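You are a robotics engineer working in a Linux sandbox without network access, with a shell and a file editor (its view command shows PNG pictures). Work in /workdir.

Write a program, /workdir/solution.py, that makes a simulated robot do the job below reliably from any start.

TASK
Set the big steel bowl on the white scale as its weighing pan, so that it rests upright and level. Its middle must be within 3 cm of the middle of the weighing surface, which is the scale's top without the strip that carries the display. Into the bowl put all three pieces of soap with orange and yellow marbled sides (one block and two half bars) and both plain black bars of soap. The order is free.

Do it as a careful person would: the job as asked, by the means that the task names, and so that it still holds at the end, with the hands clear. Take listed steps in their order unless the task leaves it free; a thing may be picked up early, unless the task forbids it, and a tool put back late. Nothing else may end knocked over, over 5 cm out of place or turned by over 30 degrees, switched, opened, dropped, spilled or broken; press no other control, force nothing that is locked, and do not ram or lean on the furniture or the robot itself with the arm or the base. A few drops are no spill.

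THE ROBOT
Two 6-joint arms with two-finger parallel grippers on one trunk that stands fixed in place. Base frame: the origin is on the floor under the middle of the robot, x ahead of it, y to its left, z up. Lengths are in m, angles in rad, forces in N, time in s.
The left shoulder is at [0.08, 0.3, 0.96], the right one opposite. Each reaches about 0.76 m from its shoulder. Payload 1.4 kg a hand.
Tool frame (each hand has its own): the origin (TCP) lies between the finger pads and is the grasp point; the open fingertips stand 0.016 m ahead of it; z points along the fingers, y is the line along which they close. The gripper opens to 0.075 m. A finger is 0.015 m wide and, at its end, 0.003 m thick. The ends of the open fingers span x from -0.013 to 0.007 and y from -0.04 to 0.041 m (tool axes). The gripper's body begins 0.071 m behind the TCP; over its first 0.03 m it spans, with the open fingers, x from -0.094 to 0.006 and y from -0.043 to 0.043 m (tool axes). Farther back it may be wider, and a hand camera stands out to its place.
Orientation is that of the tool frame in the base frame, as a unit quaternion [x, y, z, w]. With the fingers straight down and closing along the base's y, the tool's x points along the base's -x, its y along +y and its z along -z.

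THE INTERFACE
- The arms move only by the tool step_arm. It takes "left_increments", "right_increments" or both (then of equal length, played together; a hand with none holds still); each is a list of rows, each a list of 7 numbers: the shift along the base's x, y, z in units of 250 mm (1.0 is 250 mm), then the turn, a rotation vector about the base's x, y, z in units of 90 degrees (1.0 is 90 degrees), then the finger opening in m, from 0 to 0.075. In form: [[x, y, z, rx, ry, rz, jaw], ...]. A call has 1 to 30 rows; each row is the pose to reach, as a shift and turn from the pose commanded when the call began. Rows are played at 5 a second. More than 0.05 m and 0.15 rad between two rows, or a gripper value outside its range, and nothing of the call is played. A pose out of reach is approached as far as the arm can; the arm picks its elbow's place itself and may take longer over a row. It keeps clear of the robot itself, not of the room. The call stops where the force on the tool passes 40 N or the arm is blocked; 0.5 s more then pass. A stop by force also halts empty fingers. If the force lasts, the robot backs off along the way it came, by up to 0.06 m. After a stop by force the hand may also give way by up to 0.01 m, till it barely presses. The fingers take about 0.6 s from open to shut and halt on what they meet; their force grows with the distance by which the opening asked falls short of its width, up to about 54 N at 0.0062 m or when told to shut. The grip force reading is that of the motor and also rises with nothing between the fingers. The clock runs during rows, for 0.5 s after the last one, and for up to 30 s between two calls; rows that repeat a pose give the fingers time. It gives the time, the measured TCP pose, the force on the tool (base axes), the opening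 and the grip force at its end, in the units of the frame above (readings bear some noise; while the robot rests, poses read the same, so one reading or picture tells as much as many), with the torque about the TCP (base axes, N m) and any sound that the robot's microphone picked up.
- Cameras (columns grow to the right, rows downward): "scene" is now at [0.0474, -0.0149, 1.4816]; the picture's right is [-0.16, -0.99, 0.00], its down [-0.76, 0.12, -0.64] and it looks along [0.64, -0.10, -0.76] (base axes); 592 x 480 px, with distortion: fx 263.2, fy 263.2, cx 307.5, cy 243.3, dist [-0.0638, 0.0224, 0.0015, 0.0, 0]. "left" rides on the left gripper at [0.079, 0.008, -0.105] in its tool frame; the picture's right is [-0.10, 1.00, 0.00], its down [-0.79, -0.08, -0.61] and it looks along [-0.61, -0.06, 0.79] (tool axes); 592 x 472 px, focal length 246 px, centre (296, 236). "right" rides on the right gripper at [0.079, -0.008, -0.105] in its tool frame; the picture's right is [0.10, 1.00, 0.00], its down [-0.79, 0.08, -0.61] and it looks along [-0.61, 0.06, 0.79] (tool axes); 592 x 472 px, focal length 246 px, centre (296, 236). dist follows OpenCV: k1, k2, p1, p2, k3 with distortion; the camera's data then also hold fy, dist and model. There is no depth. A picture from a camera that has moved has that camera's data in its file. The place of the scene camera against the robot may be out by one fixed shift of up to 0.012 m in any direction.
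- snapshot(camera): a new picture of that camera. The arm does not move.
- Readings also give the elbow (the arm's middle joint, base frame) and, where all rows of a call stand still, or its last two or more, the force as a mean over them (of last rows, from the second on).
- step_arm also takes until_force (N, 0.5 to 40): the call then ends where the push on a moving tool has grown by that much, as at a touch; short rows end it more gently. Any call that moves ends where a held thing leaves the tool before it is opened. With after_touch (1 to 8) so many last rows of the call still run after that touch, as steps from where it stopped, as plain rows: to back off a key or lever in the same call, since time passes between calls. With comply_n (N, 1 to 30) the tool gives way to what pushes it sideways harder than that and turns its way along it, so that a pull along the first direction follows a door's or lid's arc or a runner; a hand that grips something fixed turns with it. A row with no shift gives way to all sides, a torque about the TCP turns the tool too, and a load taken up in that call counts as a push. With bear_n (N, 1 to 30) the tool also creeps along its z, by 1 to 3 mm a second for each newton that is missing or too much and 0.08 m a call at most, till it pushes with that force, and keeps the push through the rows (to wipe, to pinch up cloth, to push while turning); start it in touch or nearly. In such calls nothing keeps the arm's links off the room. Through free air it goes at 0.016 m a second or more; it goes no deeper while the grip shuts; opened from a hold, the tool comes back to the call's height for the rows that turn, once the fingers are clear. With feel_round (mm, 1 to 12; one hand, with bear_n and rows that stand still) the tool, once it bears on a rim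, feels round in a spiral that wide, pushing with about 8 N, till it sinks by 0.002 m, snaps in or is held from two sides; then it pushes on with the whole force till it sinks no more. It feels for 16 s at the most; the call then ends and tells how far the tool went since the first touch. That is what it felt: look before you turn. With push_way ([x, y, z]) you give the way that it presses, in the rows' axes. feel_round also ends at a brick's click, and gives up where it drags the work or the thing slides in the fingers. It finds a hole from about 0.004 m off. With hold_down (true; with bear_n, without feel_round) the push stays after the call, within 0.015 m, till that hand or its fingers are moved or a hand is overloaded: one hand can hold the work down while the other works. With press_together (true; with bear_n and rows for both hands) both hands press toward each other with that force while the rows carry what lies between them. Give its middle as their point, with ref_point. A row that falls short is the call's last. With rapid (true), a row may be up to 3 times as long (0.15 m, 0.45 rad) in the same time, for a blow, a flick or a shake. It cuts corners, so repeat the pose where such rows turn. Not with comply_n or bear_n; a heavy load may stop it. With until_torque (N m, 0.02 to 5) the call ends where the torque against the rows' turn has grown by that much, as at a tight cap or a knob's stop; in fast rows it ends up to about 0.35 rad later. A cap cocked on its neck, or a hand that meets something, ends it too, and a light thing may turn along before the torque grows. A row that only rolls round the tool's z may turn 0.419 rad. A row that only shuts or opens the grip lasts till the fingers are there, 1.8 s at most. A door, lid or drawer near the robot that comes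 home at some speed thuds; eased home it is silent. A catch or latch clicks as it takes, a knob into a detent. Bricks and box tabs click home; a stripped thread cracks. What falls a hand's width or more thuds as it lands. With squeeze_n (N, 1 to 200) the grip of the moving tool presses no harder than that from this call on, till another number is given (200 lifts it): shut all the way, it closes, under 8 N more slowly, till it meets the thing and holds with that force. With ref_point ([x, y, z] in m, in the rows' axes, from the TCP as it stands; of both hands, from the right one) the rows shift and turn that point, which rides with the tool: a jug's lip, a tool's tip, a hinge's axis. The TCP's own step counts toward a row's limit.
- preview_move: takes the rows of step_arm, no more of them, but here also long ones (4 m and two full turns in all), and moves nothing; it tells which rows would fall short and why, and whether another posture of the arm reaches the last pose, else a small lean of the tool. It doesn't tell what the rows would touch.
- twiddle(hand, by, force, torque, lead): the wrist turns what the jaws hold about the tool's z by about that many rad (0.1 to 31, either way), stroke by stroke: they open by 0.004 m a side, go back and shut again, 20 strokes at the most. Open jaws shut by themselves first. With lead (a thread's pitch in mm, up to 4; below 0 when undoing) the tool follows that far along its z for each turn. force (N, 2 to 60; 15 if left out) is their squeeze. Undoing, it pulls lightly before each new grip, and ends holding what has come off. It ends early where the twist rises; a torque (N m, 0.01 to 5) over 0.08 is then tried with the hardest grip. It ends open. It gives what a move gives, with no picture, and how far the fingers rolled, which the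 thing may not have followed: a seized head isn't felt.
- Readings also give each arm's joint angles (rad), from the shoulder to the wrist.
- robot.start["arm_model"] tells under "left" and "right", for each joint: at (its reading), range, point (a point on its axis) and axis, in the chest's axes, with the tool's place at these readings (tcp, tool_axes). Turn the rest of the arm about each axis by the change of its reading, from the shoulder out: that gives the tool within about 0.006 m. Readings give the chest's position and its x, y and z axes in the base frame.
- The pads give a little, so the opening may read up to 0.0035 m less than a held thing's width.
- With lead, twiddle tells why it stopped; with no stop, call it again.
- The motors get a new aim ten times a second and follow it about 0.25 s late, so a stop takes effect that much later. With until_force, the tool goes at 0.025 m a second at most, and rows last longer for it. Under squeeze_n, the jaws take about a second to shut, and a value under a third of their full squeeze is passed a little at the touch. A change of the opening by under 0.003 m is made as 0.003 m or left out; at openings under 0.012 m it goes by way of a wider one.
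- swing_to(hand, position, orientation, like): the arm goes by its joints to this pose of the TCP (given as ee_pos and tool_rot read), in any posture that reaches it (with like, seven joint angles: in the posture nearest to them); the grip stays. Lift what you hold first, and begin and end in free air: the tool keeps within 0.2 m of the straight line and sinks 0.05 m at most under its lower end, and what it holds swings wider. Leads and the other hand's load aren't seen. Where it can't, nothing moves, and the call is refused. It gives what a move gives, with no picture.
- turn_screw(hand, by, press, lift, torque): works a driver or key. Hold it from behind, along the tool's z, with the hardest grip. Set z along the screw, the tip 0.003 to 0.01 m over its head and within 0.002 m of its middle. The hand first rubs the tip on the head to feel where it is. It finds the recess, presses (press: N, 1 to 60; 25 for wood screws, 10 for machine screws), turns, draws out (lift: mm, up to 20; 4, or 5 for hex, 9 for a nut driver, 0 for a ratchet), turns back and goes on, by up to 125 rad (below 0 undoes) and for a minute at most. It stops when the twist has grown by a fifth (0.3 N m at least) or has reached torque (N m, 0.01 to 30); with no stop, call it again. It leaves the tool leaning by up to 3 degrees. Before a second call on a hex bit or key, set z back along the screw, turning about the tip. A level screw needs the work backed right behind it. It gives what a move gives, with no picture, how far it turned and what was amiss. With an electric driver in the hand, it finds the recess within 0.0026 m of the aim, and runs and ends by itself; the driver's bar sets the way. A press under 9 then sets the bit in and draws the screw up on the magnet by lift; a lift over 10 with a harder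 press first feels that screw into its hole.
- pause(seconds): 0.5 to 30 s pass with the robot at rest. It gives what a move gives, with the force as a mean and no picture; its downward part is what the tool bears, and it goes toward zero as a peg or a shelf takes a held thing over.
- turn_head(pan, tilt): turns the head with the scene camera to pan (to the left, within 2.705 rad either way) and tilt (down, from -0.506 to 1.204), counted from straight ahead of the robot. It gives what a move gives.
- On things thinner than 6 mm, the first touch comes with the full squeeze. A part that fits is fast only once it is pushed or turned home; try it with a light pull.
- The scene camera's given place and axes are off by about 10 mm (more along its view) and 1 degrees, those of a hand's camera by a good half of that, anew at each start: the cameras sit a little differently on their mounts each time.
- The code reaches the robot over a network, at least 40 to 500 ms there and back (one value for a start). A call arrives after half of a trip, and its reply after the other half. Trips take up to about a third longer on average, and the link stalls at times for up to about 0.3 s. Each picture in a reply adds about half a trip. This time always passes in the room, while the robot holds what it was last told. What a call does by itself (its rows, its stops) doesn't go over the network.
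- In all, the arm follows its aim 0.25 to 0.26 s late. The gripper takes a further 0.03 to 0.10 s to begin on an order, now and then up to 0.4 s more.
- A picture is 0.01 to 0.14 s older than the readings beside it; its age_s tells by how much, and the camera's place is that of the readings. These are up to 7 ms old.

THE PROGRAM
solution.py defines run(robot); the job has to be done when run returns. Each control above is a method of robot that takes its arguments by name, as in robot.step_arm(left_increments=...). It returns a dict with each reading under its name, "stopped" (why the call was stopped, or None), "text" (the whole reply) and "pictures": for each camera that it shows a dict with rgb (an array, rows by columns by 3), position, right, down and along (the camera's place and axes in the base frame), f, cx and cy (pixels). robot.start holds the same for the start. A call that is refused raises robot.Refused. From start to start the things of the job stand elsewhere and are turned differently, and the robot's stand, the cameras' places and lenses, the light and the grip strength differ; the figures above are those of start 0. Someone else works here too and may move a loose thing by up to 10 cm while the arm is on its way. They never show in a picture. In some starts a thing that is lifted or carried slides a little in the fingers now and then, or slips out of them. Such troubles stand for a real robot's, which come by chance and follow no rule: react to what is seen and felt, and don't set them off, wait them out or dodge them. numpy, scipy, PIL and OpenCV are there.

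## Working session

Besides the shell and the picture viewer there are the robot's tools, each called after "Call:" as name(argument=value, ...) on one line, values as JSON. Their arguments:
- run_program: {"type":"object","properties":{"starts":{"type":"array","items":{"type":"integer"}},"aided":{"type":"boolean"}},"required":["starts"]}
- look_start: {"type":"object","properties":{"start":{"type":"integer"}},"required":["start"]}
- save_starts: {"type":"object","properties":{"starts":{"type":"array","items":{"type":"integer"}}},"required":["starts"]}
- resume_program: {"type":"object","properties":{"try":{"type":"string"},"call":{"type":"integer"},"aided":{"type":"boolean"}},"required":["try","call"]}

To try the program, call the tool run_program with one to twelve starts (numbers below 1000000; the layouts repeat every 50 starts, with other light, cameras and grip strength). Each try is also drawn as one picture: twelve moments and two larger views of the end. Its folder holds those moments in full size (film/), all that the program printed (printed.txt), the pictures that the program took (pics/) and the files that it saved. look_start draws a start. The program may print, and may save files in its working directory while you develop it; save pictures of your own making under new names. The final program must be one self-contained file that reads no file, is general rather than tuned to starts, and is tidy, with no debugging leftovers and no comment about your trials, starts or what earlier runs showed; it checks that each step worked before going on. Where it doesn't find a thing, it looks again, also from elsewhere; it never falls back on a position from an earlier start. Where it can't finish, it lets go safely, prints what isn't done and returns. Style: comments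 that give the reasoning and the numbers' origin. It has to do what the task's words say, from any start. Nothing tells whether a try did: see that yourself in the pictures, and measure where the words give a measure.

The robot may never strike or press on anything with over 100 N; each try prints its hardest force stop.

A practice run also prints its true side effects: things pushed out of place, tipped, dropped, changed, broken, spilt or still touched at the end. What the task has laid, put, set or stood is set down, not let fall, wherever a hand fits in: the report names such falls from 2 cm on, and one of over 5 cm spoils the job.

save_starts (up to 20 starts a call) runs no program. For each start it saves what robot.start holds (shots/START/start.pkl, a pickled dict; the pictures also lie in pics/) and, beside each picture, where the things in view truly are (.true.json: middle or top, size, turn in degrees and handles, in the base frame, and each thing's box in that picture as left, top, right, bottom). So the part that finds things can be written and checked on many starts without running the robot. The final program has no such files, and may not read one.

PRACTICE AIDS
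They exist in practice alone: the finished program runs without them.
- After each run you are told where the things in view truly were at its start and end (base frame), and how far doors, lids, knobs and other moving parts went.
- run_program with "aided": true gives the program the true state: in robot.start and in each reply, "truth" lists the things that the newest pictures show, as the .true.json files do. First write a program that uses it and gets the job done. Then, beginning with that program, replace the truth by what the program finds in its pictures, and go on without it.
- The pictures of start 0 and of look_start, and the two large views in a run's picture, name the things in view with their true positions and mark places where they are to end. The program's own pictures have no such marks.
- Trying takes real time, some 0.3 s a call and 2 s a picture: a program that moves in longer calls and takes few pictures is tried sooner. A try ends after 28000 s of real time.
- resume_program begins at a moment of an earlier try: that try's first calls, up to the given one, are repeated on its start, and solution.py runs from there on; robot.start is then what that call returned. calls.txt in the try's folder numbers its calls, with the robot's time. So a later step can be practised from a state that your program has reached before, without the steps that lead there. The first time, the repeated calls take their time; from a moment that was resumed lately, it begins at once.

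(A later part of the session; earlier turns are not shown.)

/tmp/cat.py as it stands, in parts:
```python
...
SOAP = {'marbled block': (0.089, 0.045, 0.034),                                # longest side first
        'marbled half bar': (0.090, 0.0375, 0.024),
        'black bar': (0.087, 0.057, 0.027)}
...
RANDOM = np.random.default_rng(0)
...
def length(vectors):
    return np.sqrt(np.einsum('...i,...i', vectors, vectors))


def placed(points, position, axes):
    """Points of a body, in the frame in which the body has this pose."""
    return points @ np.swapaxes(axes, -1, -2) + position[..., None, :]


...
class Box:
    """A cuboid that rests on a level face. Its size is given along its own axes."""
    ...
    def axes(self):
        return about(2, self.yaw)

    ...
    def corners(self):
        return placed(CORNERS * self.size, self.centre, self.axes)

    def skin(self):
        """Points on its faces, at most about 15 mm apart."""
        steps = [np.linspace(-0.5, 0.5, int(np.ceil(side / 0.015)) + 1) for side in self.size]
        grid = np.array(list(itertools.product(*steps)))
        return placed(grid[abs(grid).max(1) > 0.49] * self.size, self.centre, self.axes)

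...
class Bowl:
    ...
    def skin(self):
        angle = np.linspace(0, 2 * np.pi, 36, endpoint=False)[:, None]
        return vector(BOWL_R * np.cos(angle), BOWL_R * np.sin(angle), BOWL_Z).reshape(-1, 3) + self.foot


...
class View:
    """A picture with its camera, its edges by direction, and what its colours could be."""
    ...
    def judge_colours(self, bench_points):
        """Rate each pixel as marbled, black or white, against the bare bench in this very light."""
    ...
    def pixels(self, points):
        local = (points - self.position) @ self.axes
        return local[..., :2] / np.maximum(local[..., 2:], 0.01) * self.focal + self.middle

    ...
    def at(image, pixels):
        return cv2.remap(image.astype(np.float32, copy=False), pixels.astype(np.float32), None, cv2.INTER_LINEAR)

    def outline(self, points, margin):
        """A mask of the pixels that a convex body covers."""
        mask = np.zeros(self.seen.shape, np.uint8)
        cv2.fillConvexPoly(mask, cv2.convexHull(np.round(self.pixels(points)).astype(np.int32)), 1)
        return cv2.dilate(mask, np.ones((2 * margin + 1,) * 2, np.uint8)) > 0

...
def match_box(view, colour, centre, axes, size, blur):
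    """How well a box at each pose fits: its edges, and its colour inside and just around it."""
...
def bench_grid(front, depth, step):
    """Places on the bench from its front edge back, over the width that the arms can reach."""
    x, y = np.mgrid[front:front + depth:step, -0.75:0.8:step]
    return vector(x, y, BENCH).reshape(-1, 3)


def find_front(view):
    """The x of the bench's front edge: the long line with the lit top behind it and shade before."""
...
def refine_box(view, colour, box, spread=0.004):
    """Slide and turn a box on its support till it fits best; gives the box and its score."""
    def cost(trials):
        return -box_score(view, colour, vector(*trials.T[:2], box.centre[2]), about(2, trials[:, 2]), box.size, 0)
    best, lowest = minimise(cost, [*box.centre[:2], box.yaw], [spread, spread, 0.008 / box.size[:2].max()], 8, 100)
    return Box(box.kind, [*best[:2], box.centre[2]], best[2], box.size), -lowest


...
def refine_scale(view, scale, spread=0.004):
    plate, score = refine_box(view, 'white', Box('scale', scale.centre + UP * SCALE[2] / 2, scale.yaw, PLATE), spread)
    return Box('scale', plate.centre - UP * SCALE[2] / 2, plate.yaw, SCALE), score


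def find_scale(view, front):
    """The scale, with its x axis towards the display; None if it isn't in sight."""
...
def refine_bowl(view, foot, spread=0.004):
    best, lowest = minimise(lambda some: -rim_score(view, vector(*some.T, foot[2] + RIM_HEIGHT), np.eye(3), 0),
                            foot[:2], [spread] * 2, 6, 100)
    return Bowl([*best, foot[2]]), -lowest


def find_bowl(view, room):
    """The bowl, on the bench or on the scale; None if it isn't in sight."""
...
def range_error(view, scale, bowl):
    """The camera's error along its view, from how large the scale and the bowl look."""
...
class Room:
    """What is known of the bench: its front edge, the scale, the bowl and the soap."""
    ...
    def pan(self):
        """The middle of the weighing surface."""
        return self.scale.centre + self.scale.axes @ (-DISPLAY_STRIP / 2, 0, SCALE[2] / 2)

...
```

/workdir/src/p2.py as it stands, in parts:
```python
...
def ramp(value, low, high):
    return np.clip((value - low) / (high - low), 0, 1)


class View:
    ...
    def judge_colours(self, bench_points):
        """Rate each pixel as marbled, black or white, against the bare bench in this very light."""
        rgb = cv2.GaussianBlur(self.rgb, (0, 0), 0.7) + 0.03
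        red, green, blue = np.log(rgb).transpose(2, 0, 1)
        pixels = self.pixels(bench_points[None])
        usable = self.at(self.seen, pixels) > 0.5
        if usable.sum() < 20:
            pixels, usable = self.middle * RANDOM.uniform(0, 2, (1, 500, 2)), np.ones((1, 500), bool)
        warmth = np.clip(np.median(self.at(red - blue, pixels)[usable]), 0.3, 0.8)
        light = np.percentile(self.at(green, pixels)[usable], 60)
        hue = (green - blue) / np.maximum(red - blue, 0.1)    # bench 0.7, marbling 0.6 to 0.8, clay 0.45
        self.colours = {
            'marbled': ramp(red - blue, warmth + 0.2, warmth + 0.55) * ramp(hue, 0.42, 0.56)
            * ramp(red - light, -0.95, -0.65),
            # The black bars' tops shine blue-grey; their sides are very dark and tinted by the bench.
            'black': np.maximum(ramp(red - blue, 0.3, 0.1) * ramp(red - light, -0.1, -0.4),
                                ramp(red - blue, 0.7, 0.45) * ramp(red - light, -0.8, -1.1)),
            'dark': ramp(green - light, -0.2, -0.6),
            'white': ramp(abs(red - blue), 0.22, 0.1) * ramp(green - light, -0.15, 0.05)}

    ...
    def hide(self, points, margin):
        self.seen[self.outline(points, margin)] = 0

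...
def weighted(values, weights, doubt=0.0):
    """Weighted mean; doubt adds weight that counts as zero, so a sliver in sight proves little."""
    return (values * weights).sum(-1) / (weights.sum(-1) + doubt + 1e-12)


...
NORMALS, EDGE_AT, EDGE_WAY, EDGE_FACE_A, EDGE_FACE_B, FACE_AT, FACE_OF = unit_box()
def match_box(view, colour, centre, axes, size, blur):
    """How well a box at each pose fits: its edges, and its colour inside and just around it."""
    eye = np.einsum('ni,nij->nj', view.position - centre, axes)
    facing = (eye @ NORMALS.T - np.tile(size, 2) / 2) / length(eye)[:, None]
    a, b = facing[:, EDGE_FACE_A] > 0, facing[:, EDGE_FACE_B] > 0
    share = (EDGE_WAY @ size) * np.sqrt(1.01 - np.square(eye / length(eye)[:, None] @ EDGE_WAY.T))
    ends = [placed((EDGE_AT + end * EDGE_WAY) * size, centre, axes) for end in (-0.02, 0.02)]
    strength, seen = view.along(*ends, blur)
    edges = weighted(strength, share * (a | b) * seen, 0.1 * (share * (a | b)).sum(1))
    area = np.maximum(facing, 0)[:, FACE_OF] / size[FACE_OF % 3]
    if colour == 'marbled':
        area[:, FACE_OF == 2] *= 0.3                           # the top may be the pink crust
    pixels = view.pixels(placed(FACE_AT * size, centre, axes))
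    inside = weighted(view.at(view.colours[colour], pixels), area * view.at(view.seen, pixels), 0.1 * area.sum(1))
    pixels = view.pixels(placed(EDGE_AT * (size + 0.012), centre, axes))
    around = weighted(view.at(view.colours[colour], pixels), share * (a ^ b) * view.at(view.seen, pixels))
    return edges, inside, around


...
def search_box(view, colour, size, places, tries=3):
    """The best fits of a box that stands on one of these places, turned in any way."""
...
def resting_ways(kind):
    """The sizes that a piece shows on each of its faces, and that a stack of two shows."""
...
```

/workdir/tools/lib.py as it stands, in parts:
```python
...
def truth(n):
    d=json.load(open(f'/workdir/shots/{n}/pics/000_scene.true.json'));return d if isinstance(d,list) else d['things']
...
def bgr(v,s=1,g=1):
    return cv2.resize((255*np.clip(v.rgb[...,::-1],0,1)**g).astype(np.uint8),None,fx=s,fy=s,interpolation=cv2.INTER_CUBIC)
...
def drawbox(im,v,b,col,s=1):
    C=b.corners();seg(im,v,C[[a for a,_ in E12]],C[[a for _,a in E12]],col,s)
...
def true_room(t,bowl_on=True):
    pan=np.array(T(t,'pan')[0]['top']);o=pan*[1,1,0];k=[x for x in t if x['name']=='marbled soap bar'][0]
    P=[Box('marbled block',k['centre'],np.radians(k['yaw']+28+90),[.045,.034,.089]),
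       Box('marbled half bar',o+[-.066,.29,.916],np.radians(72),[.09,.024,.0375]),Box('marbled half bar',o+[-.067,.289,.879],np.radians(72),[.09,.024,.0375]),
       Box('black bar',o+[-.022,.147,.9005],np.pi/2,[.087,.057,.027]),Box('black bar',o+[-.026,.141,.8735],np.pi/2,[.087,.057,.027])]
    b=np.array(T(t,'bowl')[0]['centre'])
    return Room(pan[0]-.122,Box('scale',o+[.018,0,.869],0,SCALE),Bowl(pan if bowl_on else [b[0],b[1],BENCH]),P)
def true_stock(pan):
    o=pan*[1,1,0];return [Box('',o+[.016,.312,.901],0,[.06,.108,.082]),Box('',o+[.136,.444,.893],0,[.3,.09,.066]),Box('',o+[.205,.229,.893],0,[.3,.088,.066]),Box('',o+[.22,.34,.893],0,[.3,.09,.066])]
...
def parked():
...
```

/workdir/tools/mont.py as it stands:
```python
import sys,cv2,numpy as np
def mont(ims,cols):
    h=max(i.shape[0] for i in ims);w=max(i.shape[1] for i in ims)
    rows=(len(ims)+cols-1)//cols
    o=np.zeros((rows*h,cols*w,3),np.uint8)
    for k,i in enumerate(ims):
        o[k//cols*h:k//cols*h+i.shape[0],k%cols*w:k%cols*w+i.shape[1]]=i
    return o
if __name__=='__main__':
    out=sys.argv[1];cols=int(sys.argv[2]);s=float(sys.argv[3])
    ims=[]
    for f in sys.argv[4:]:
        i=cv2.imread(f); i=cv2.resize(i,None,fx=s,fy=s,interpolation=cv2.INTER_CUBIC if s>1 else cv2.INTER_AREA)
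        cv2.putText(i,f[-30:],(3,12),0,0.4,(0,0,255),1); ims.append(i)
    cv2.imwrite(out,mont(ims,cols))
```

View /workdir/view/a.png

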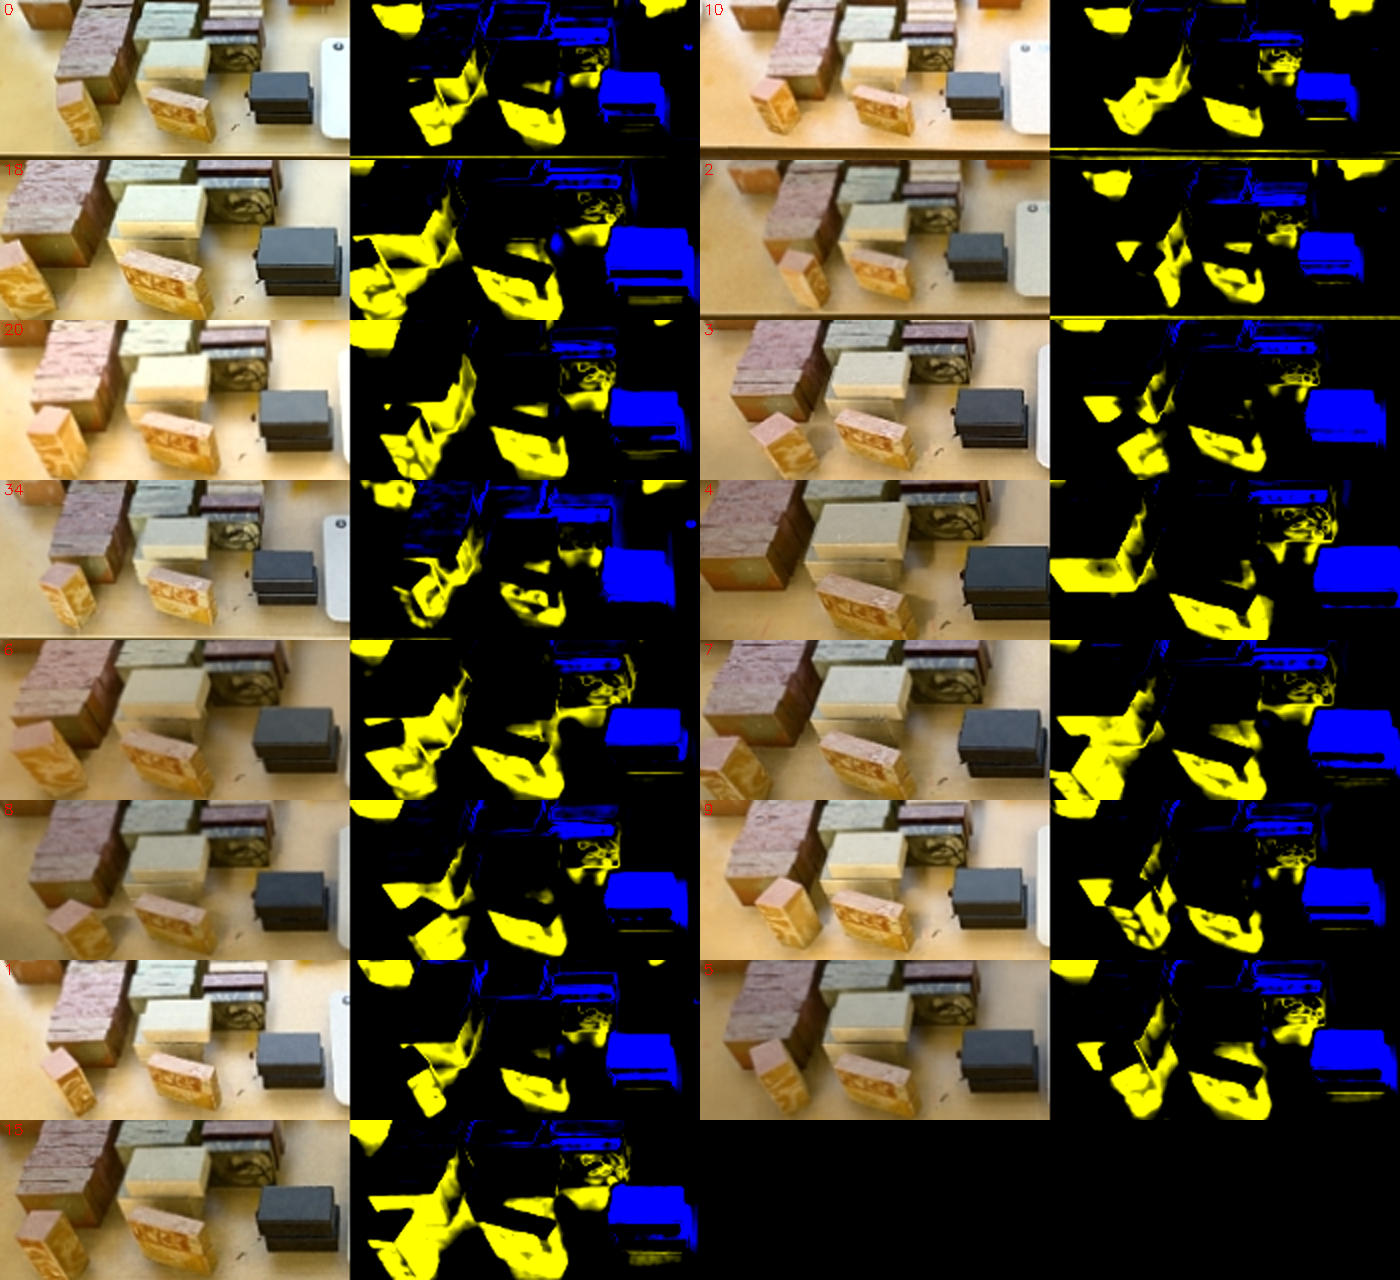

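```bash
cd /workdir && cat > /tmp/t4.py <<'EOF'
exec(open('/workdir/tools/lib.py').read())
D=[]
for n,p in parked():
    v=View(p);f=find_front(v);v.judge_colours(bench_grid(f+0.02,0.06,0.02))
    s=find_scale(v,f);room=Room(f,s,None);b=find_bowl(v,room)
    tr=true_room(truth(n),False)
    e=range_error(v,s,b);v.position=v.position+e
    s=refine_scale(v,s)[0];b=refine_bowl(v,b.foot,0.008)[0];room=Room(find_front(v),s,b)
    off=room.pan-tr.pan
    P=tr.pieces
    G=[Box('marbled block',P[0].centre+off,P[0].yaw,P[0].size),Box('marbled half bar',(P[1].centre+P[2].centre)/2+off,P[1].yaw,[.09,.024,.075]),Box('black bar',(P[3].centre+P[4].centre)/2+off,P[3].yaw,[.087,.057,.054])]
    F=[]
    for g in G:
        col=g.kind.split()[0]
        r,sc=max((refine_box(v,col,g,0.008) for _ in range(4)),key=lambda x:x[1]);F.append(r)
        e_,i_,a_=match_box(v,col,r.centre[None],r.axes[None],r.size,0)
        print(n,g.kind,(r.centre-g.centre)*1000,round(np.degrees(r.yaw-g.yaw)),'%.2f'%sc,e_,i_,a_,end=' | ')
    print()
    D.append((n,p,v.position,room,F))
pickle.dump(D,open('/tmp/parked.pkl','wb'))
ims=[]
for n,p,pos,room,F in D:
    v=View(p,pos);S=4;im=bgr(v,S)
    for r in F: drawbox(im,v,r,(255,0,0),S)
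    c=(v.pixels(room.pan+[-0.05,0.31,0])*S).astype(int);ims.append(im[c[1]-130:c[1]+100,c[0]-350:c[0]+350]);cv2.putText(ims[-1],str(n),(3,14),0,.5,(0,0,255),1)
cv2.imwrite('/workdir/view/a.png',mont(ims,2))
EOF
python /tmp/t4.py
```

```text
0 marbled block [ 5.419 -3.437  0.   ] -2 0.72 [0.42] [0.738] [0.141] | 0 marbled half bar [ 1.095 -2.559  0.   ] -1 0.83 [0.487] [0.789] [0.101] | 0 black bar [ 2.291 -1.317  0.   ] 2 0.84 [0.626] [0.527] [0.091] | 
10 marbled block [ 7.064 -4.777  0.   ] 1 0.73 [0.404] [0.805] [0.16] | 10 marbled half bar [ 4.048 -1.629  0.   ] -4 0.86 [0.473] [0.772] [0.006] | 10 black bar [ 4.109 -0.274  0.   ] 4 0.84 [0.619] [0.504] [0.051] | 
18 marbled block [ 6.133 12.544  0.   ] 7 0.70 [0.454] [0.697] [0.204] | 18 marbled half bar [-0.222  3.107  0.   ] 0 0.82 [0.506] [0.779] [0.155] | 18 black bar [ 1.582 -0.247  0.   ] 2 0.76 [0.52] [0.636] [0.149] | 
2 marbled block [ 2.557 -5.731  0.   ] -5 0.49 [0.385] [0.426] [0.207] | 2 marbled half bar [ 0.68  -5.861  0.   ] 0 0.67 [0.383] [0.689] [0.111] | 2 black bar [ 2.868 -2.811  0.   ] 4 0.86 [0.573] [0.688] [0.104] | 
20 marbled block [-6.728 -9.678  0.   ] 5 0.66 [0.407] [0.665] [0.163] | 20 marbled half bar [-5.198 -3.837  0.   ] 1 0.78 [0.462] [0.783] [0.149] | 20 black bar [-0.579 -1.435  0.   ] 4 0.86 [0.614] [0.54] [0.05] | 
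3 marbled block [ 7.879 -2.015  0.   ] -6 0.58 [0.31] [0.709] [0.171] | 3 marbled half bar [ 3.77  -2.195  0.   ] 0 0.82 [0.464] [0.717] [0.001] | 3 black bar [ 4.782 -2.437  0.   ] 4 0.88 [0.55] [0.788] [0.128] | 
34 marbled block [ 3.753 -4.744  0.   ] 2 0.57 [0.384] [0.517] [0.149] | 34 marbled half bar [ 1.184 -4.09   0.   ] -1 0.57 [0.365] [0.504] [0.087] | 34 black bar [ 4.583 -2.57   0.   ] 0 0.85 [0.509] [0.89] [0.207] | 
4 marbled block [-1.375 -2.45   0.   ] 3 0.73 [0.414] [0.826] [0.202] | 4 marbled half bar [-0.715 -1.421  0.   ] 1 0.83 [0.461] [0.795] [0.047] | 4 black bar [  1.491 -15.714   0.   ] 0 0.80 [0.552] [0.62] [0.131] | 
6 marbled block [4.829 2.357 0.   ] 14 0.60 [0.335] [0.731] [0.206] | 6 marbled half bar [ 0.647 -1.157  0.   ] 0 0.74 [0.406] [0.794] [0.118] | 6 black bar [ 1.698 -0.332  0.   ] 0 0.81 [0.559] [0.511] [0.007] | 
7 marbled block [ 2.099 -2.546  0.   ] 1 0.69 [0.417] [0.79] [0.241] | 7 marbled half bar [-0.701 -3.381  0.   ] -2 0.74 [0.421] [0.773] [0.142] | 7 black bar [-0.398 -2.464  0.   ] 0 0.82 [0.556] [0.643] [0.12] | 
8 marbled block [-3.49  -7.136  0.   ] 0 0.55 [0.313] [0.74] [0.256] | 8 marbled half bar [-3.402 -5.242  0.   ] 0 0.84 [0.463] [0.788] [0.027] | 8 black bar [-0.224 -2.605  0.   ] 5 0.77 [0.583] [0.534] [0.152] | 
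9 marbled block [1.926 3.841 0.   ] 4 0.60 [0.4] [0.598] [0.189] | 9 marbled half bar [0.066 1.115 0.   ] -1 0.81 [0.444] [0.746] [0.01] | 9 black bar [2.474 0.349 0.   ] 3 0.82 [0.564] [0.638] [0.118] | 
1 marbled block [ -0.998 -10.277   0.   ] -10 0.72 [0.404] [0.781] [0.156] | 1 marbled half bar [-3.1   -5.705  0.   ] -1 0.82 [0.469] [0.742] [0.032] | 1 black bar [-0.52  -3.059  0.   ] 0 0.94 [0.632] [0.667] [0.041] | 
5 marbled block [ -3.876 -11.265   0.   ] 2 0.66 [0.415] [0.701] [0.209] | 5 marbled half bar [-4.59  -7.477  0.   ] -1 0.72 [0.428] [0.783] [0.199] | 5 black bar [-0.224 -4.674  0.   ] 2 0.83 [0.607] [0.557] [0.113] | 
15 marbled block [ 0.211 -1.069  0.   ] 2 0.66 [0.429] [0.792] [0.33] | 15 marbled half bar [ 0.039 -1.517  0.   ] 0 0.71 [0.435] [0.813] [0.273] | 15 black bar [ 3.671 -1.516  0.   ] 1 0.79 [0.574] [0.526] [0.089] | 
```

View /workdir/view/a.png

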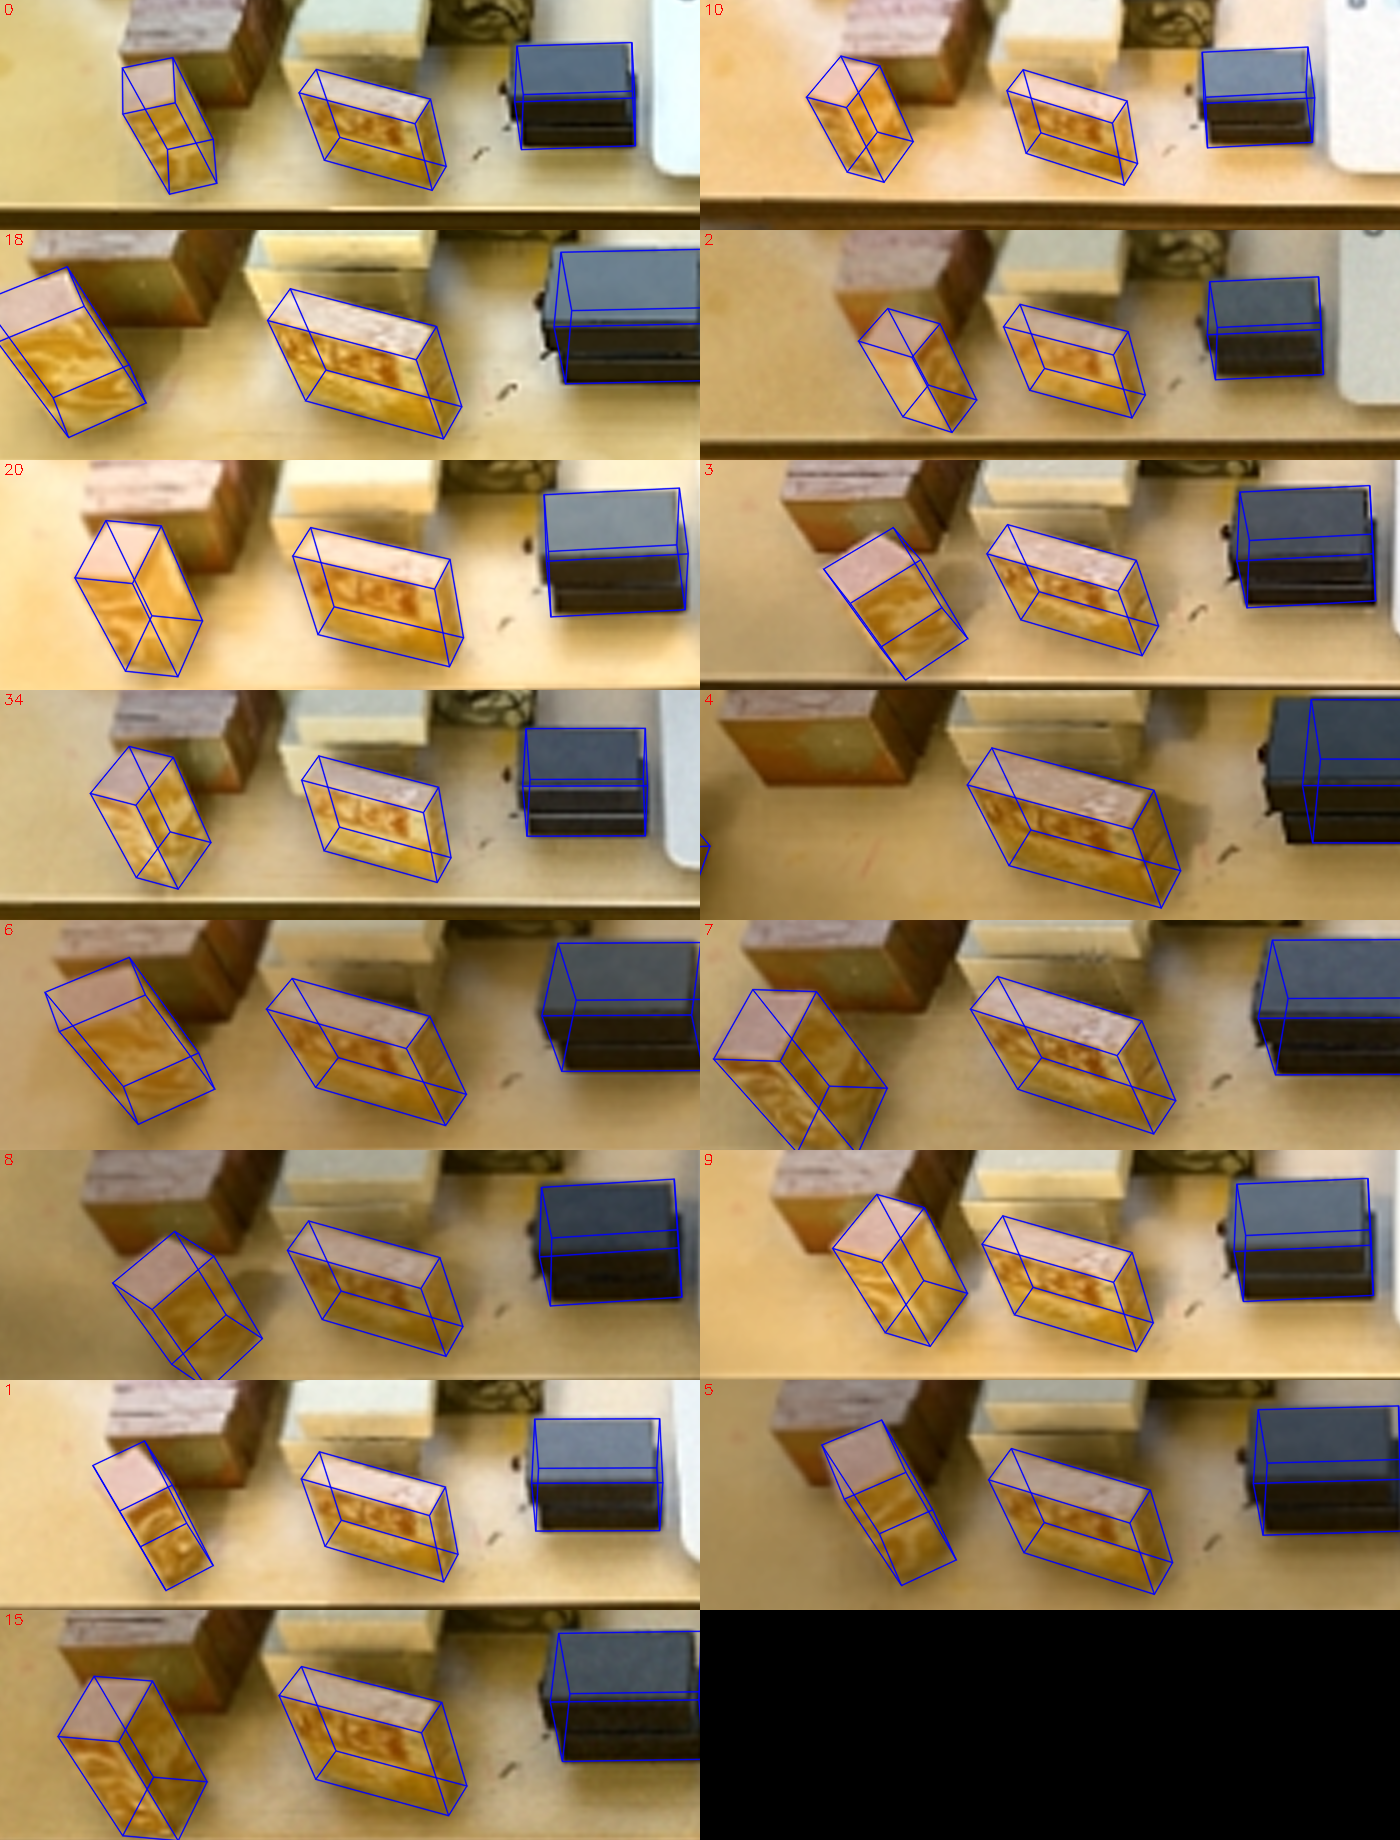

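```bash
cd /workdir && cat > /tmp/t5.py <<'EOF'
exec(open('/workdir/tools/lib.py').read())
D=pickle.load(open('/tmp/parked.pkl','rb'))
X=[];Y=[];N=[]
for n,p,pos,room,F in D:
    v=View(p,pos)
    rgb=cv2.GaussianBlur(v.rgb,(0,0),0.7)+0.03;L=np.log(rgb)
    px=v.pixels(bench_grid(room.front+0.02,0.06,0.02)[None]);us=v.at(v.seen,px)>0.5
    B=v.at(L,px)[us];ref=np.median(B,0);
    wb=np.median(B[:,0]-B[:,2]);rg=np.median(B[:,0]-B[:,1]);light=np.percentile(B[:,1],60)
    W=np.median(v.at(L,v.pixels(room.pan[None,None]+RANDOM.normal(0,0.02,(1,50,3))*[1,1,0]))[0],0)
    print(n,'bench r-b %.2f r-g %.2f light %.2f'%(wb,rg,light),'white r-b %.2f r-g %.2f g %.2f'%(W[0]-W[2],W[0]-W[1],W[1]),end=' ')
    f=np.dstack([L[...,0]-L[...,2]-wb,L[...,0]-L[...,1]-rg,L[...,0]-light-rg])
    lab=np.full(v.seen.shape,-1)
    o=room.pan*[1,1,0]
    lab[v.outline(Box('',o+[0,0.38,0.86],0,[0.2,0.56,0.001]).corners(),0)]=0
    for s in true_stock(room.pan): lab[v.outline(s.corners(),0)&(lab==0)]=3
    for r in F:
        lab[v.outline(r.corners(),1)]=-1
        if 'marb' in r.kind:
            m=cv2.erode(v.outline(r.corners(),0).astype(np.uint8),np.ones((3,3)))>0;top=r.corners()[1::2]
            lab[m&~v.outline(top,1)]=1;lab[cv2.erode(v.outline(top,0).astype(np.uint8),np.ones((3,3)))>0]=2
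    for k in(1,2):print(np.median(f[lab==k],0),end=' ')
    print()
    X.append(f[lab>=0]);Y.append(lab[lab>=0]);N.append(np.full((lab>=0).sum(),n))
X=np.vstack(X);Y=np.concatenate(Y);pickle.dump((X,Y),open('/tmp/xy.pkl','wb'))
ims=[]
cols={0:(128,128,128),3:(255,80,0),1:(0,200,255),2:(255,0,255)}
for a,b,ra,rb in((0,1,(-0.6,1.4),(-0.3,0.6)),(0,2,(-0.6,1.4),(-1.4,0.5)),(1,2,(-0.3,0.6),(-1.4,0.5))):
    im=np.zeros((450,450,3),np.uint8)
    idx=np.concatenate([RANDOM.choice(np.where(Y==k)[0],m) for k,m in((0,9000),(3,9000),(1,5000),(2,1500))]);RANDOM.shuffle(idx)
    for i in idx:
        u=int((X[i,a]-ra[0])/(ra[1]-ra[0])*450);w=449-int((X[i,b]-rb[0])/(rb[1]-rb[0])*450)
        if 0<=u<450 and 0<=w<450: im[w,u]=cols[Y[i]]
    for t in np.arange(-2,2,0.2):
        u=int((t-ra[0])/(ra[1]-ra[0])*450);w=449-int((t-rb[0])/(rb[1]-rb[0])*450)
        cv2.putText(im,'%.1f'%t,(u,445),0,.3,(255,255,255));cv2.putText(im,'%.1f'%t,(0,w),0,.3,(255,255,255))
    ims.append(im)
cv2.imwrite('/workdir/view/a.png',mont(ims,3))
EOF
python /tmp/t5.py
```

```text
0 bench r-b 0.50 r-g 0.10 light -0.25 white r-b -0.05 r-g -0.05 g 0.03 [ 0.773  0.151 -0.168] [-0.313 -0.    -0.01 ] 
10 bench r-b 0.52 r-g 0.18 light -0.18 white r-b 0.02 r-g 0.01 g 0.01 [ 0.72   0.145 -0.2  ] [-0.265 -0.017 -0.016] 
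18 bench r-b 0.54 r-g 0.12 light -0.23 white r-b -0.01 r-g -0.01 g 0.03 [ 0.708  0.134 -0.101] [-0.321 -0.018  0.023] 
2 bench r-b 0.63 r-g 0.17 light -0.38 white r-b 0.05 r-g 0.00 g -0.18 [ 0.502  0.125 -0.022] [-0.285  0.002 -0.02 ] 
20 bench r-b 0.56 r-g 0.16 light -0.13 white r-b 0.01 r-g -0.00 g 0.03 [ 0.607  0.144 -0.151] [-0.302 -0.019 -0.   ] 
3 bench r-b 0.50 r-g 0.16 light -0.31 white r-b -0.01 r-g -0.00 g -0.06 [ 0.645  0.136 -0.156] [-0.234  0.011  0.029] 
34 bench r-b 0.47 r-g 0.12 light -0.33 white r-b -0.07 r-g -0.04 g -0.13 [0.426 0.105 0.023] [-0.271 -0.004 -0.027] 
4 bench r-b 0.70 r-g 0.20 light -0.48 white r-b 0.06 r-g 0.01 g -0.27 [ 0.933  0.146 -0.314] [-0.257  0.002 -0.056] 
6 bench r-b 0.65 r-g 0.18 light -0.48 white r-b 0.10 r-g 0.02 g -0.27 [ 0.701  0.149 -0.121] [-0.238  0.013 -0.013] 
7 bench r-b 0.53 r-g 0.16 light -0.41 white r-b -0.06 r-g -0.03 g -0.12 [ 0.732  0.134 -0.252] [-0.279 -0.001 -0.01 ] 
8 bench r-b 0.63 r-g 0.17 light -0.45 white r-b 0.02 r-g -0.01 g -0.20 [ 0.776  0.128 -0.301] [-0.295 -0.001 -0.072] 
9 bench r-b 0.63 r-g 0.19 light -0.28 white r-b 0.02 r-g -0.00 g -0.04 [ 0.58   0.1   -0.141] [-0.353 -0.024 -0.017] 
1 bench r-b 0.50 r-g 0.14 light -0.20 white r-b -0.04 r-g -0.03 g -0.02 [ 0.714  0.164 -0.234] [-0.294 -0.016  0.01 ] 
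5 bench r-b 0.62 r-g 0.17 light -0.55 white r-b -0.01 r-g -0.01 g -0.23 [ 0.743  0.13  -0.12 ] [-0.339 -0.007  0.004] 
15 bench r-b 0.66 r-g 0.17 light -0.44 white r-b 0.04 r-g -0.02 g -0.15 [ 0.894  0.157 -0.166] [-0.328  0.007 -0.023] 
```

View /workdir/view/a.png

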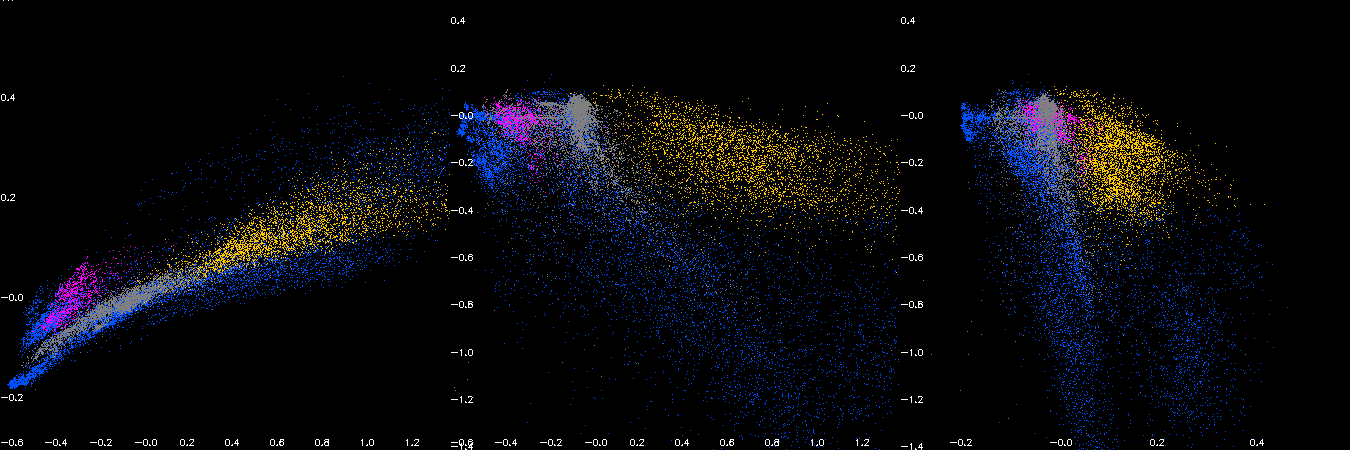

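```bash
cd /workdir && python - <<'EOF'
s=open('src/p2.py').read()
a=s.index("        warmth = np.clip(np.median");b=s.index("            # The black bars' tops shine")
s=s[:a]+'''        warm, bright = red - blue, red - np.percentile(self.at(red, pixels)[usable], 60)
        warmer = warm - np.clip(np.median(self.at(warm, pixels)[usable]), 0.3, 0.8)
        pink = red - green - 0.27 * warm                       # zero for the bench in sun and shade alike
        self.colours = {
            # Shadows on the bench and the clay bars are as deep an orange as the marbling, but darker.
            'marbled': ramp(warmer + 0.8 * np.minimum(bright, 0), 0.08, 0.32) * ramp(bright, -0.7, -0.45),
            'crust': ramp(pink, 0.025, 0.06) * ramp(bright, -0.35, -0.2) * ramp(warmer, 0.05, -0.1),
'''+s[b:]
s=s.replace("""ramp(red - blue, 0.3, 0.1) * ramp(red - light, -0.1, -0.4),
                                ramp(red - blue, 0.7, 0.45) * ramp(red - light, -0.8, -1.1)),
            'dark': ramp(green - light, -0.2, -0.6),
            'white': ramp(abs(red - blue), 0.22, 0.1) * ramp(green - light, -0.15, 0.05)}""",
"""ramp(warm, 0.3, 0.1) * ramp(bright, -0.25, -0.55),
                                ramp(warm, 0.9, 0.6) * ramp(bright, -1.1, -1.4)),
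            'dark': ramp(bright, -0.35, -0.75),
            'white': ramp(abs(warm), 0.22, 0.1) * ramp(bright, -0.3, -0.1)}""")
s=s.replace('''    if colour == 'marbled':
        area[:, FACE_OF == 2] *= 0.3                           # the top may be the pink crust
    pixels = view.pixels(placed(FACE_AT * size, centre, axes))
    inside = weighted(view.at(view.colours[colour], pixels), area * view.at(view.seen, pixels), 0.1 * area.sum(1))
''','''    pixels = view.pixels(placed(FACE_AT * size, centre, axes))
    fitting = view.at(view.colours[colour], pixels)
    if colour == 'marbled':                                    # one face may be the pink crust, mostly the top
        fitting = np.maximum(fitting, view.at(view.colours['crust'], pixels) * np.where(FACE_OF == 2, 0.9, 0.4))
    inside = weighted(fitting, area * view.at(view.seen, pixels), 0.1 * area.sum(1))
''')
open('src/p2.py','w').write(s)
EOF
cat > /tmp/t6.py <<'EOF'
exec(open('/workdir/tools/lib.py').read())
D=pickle.load(open('/tmp/parked.pkl','rb'))
ims=[]
for n,p,pos,room,F in D:
    t0=time.time()
    v=View(p,pos);v.judge_colours(bench_grid(room.front+0.02,0.06,0.02));v.hide(room.bowl.skin(),2)
    places=bench_grid(room.front+0.005,0.3,0.006)
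    R=[]
    for kind in SOAP:
        for size,count in resting_ways(kind):
            for b,sc in search_box(v,kind.split()[0],size,places,4):
                d=[length((b.centre-f.centre)[:2]) for f in F];k=int(np.argmin(d))
                ok=d[k]<0.012 and F[k].kind==kind and abs(np.sort(size)-np.sort(F[k].size)).max()<0.001 and abs(size[2]-F[k].size[2])<.001
                R.append((sc,'OK ' if ok else ('near%d'%k if d[k]<0.05 else 'FAR%s'%((b.centre-room.pan)[:2].round(2))),kind[:9]+kind[-3:],int(size[2]*1000)))
    R.sort(reverse=True)
    out=[];seen={}
    for r in R:
        key=r[1][:5]+r[2][:5]+(r[2] if r[1]=='OK ' else '')
        if key not in seen: seen[key]=1;out.append('%.2f %s %s %d'%r)
    print(n,round(time.time()-t0,1),' | '.join(out[:8]))
    c=v.pixels(room.pan+[0,0.27,0]).astype(int);sl=np.s_[c[1]-45:c[1]+35,c[0]-100:c[0]+75]
    a=bgr(v)[sl];m=(np.dstack([np.maximum(v.colours['black'],v.colours['crust']),v.colours['marbled'],np.maximum(v.colours['marbled'],v.colours['crust'])])*255).astype(np.uint8)[sl]
    ims.append(cv2.resize(np.hstack([a,m]),None,fx=1.3,fy=1.3,interpolation=cv2.INTER_CUBIC));cv2.putText(ims[-1],str(n),(3,14),0,.5,(0,0,255),1)
cv2.imwrite('/workdir/view/a.png',mont(ims,3))
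EOF
python /tmp/t6.py
```

```text
0 1.5 0.90 OK  black barbar 54 | 0.84 OK  marbled bock 89 | 0.81 OK  marbled hbar 75 | 0.78 near1 marbled hbar 37 | 0.78 near2 black barbar 27 | 0.77 near0 marbled hbar 90 | 0.67 FAR[-0.02  0.46] marbled bock 34 | 0.65 FAR[0.16 0.23] black barbar 27
10 1.3 0.89 OK  marbled hbar 75 | 0.86 OK  black barbar 54 | 0.84 OK  marbled bock 89 | 0.82 near1 marbled hbar 37 | 0.79 near2 black barbar 27 | 0.73 near0 marbled hbar 90 | 0.61 FAR[0.12 0.22] black barbar 57 | 0.57 FAR[0.19 0.1 ] marbled hbar 75
18 1.4 0.88 OK  marbled bock 89 | 0.84 near0 marbled bock 34 | 0.83 OK  marbled hbar 75 | 0.81 OK  black barbar 54 | 0.76 near1 marbled hbar 37 | 0.70 near2 black barbar 27 | 0.60 FAR[0.18 0.56] marbled hbar 75 | 0.57 FAR[0.12 0.23] black barbar 57
2 1.4 0.89 OK  black barbar 54 | 0.80 OK  marbled hbar 75 | 0.74 near2 black barbar 27 | 0.71 near1 marbled hbar 37 | 0.68 near0 marbled hbar 90 | 0.65 FAR[0.21 0.1 ] marbled hbar 75 | 0.58 OK  marbled bock 89 | 0.56 FAR[0.16 0.23] black barbar 27
20 1.4 0.89 OK  black barbar 54 | 0.84 OK  marbled hbar 75 | 0.82 OK  marbled bock 89 | 0.80 near1 marbled hbar 37 | 0.80 near2 black barbar 27 | 0.69 near0 marbled hbar 90 | 0.65 FAR[0.19 0.56] marbled hbar 37 | 0.60 FAR[0.11 0.22] black barbar 57
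3 1.4 0.91 OK  black barbar 54 | 0.89 OK  marbled hbar 75 | 0.73 near2 black barbar 27 | 0.71 OK  marbled bock 89 | 0.71 near0 marbled hbar 90 | 0.69 near1 marbled bock 34 | 0.58 FAR[0.19 0.59] marbled hbar 37 | 0.56 FAR[0.16 0.23] black barbar 27
34 1.6 0.86 OK  black barbar 54 | 0.78 OK  marbled bock 89 | 0.75 OK  marbled hbar 75 | 0.74 near2 black barbar 27 | 0.71 near1 marbled hbar 37 | 0.67 near0 marbled hbar 90 | 0.59 FAR[0.12 0.22] black barbar 57 | 0.55 FAR[0.2  0.57] marbled bock 45
4 1.4 0.90 OK  marbled hbar 75 | 0.84 OK  marbled bock 89 | 0.82 OK  black barbar 54 | 0.78 near1 marbled bock 34 | 0.78 near2 black barbar 54 | 0.69 near0 marbled hbar 90 | 0.59 FAR[0.19 0.57] marbled bock 45 | 0.53 FAR[0.11 0.24] black barbar 57
6 1.3 0.84 OK  marbled hbar 75 | 0.82 OK  black barbar 54 | 0.75 OK  marbled bock 89 | 0.74 near2 black barbar 27 | 0.71 near0 marbled hbar 90 | 0.71 near1 marbled hbar 37 | 0.60 FAR[0.16 0.55] marbled hbar 75 | 0.56 FAR[0.16 0.24] black barbar 27
7 1.4 0.85 OK  black barbar 54 | 0.85 OK  marbled hbar 75 | 0.82 OK  marbled bock 89 | 0.74 near2 black barbar 27 | 0.70 near1 marbled hbar 37 | 0.70 near0 marbled hbar 90 | 0.58 FAR[0.17 0.55] marbled hbar 75 | 0.55 FAR[0.11 0.23] black barbar 57
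8 1.3 0.89 OK  marbled hbar 75 | 0.83 near2 black barbar 54 | 0.80 OK  black barbar 54 | 0.72 near1 marbled bock 34 | 0.72 OK  marbled bock 89 | 0.66 near0 marbled hbar 90 | 0.58 FAR[0.15 0.24] black barbar 27 | 0.48 FAR[0.19 0.1 ] marbled hbar 75
9 1.5 0.87 OK  marbled hbar 75 | 0.83 OK  black barbar 54 | 0.77 near2 black barbar 27 | 0.76 OK  marbled bock 89 | 0.75 near1 marbled hbar 37 | 0.65 near0 marbled hbar 90 | 0.61 FAR[0.19 0.59] marbled hbar 24 | 0.55 FAR[0.16 0.25] black barbar 27
1 1.4 0.99 OK  black barbar 54 | 0.87 near2 black barbar 27 | 0.86 OK  marbled hbar 75 | 0.84 OK  marbled bock 89 | 0.79 near0 marbled hbar 90 | 0.77 near1 marbled hbar 37 | 0.63 FAR[0.11 0.22] black barbar 57 | 0.58 FAR[0.18 0.57] marbled hbar 24
5 1.5 0.86 OK  black barbar 54 | 0.85 OK  marbled hbar 75 | 0.81 near0 marbled hbar 90 | 0.79 OK  marbled bock 89 | 0.77 near2 black barbar 27 | 0.68 near1 marbled hbar 37 | 0.61 FAR[0.18 0.58] marbled hbar 24 | 0.56 FAR[0.11 0.22] black barbar 57
15 1.6 0.83 OK  black barbar 54 | 0.82 OK  marbled hbar 75 | 0.81 OK  marbled bock 89 | 0.73 near1 marbled hbar 37 | 0.70 near2 black barbar 27 | 0.67 near0 marbled hbar 90 | 0.59 FAR[0.16 0.54] marbled hbar 75 | 0.57 FAR[0.03 0.15] black barbar 27
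```

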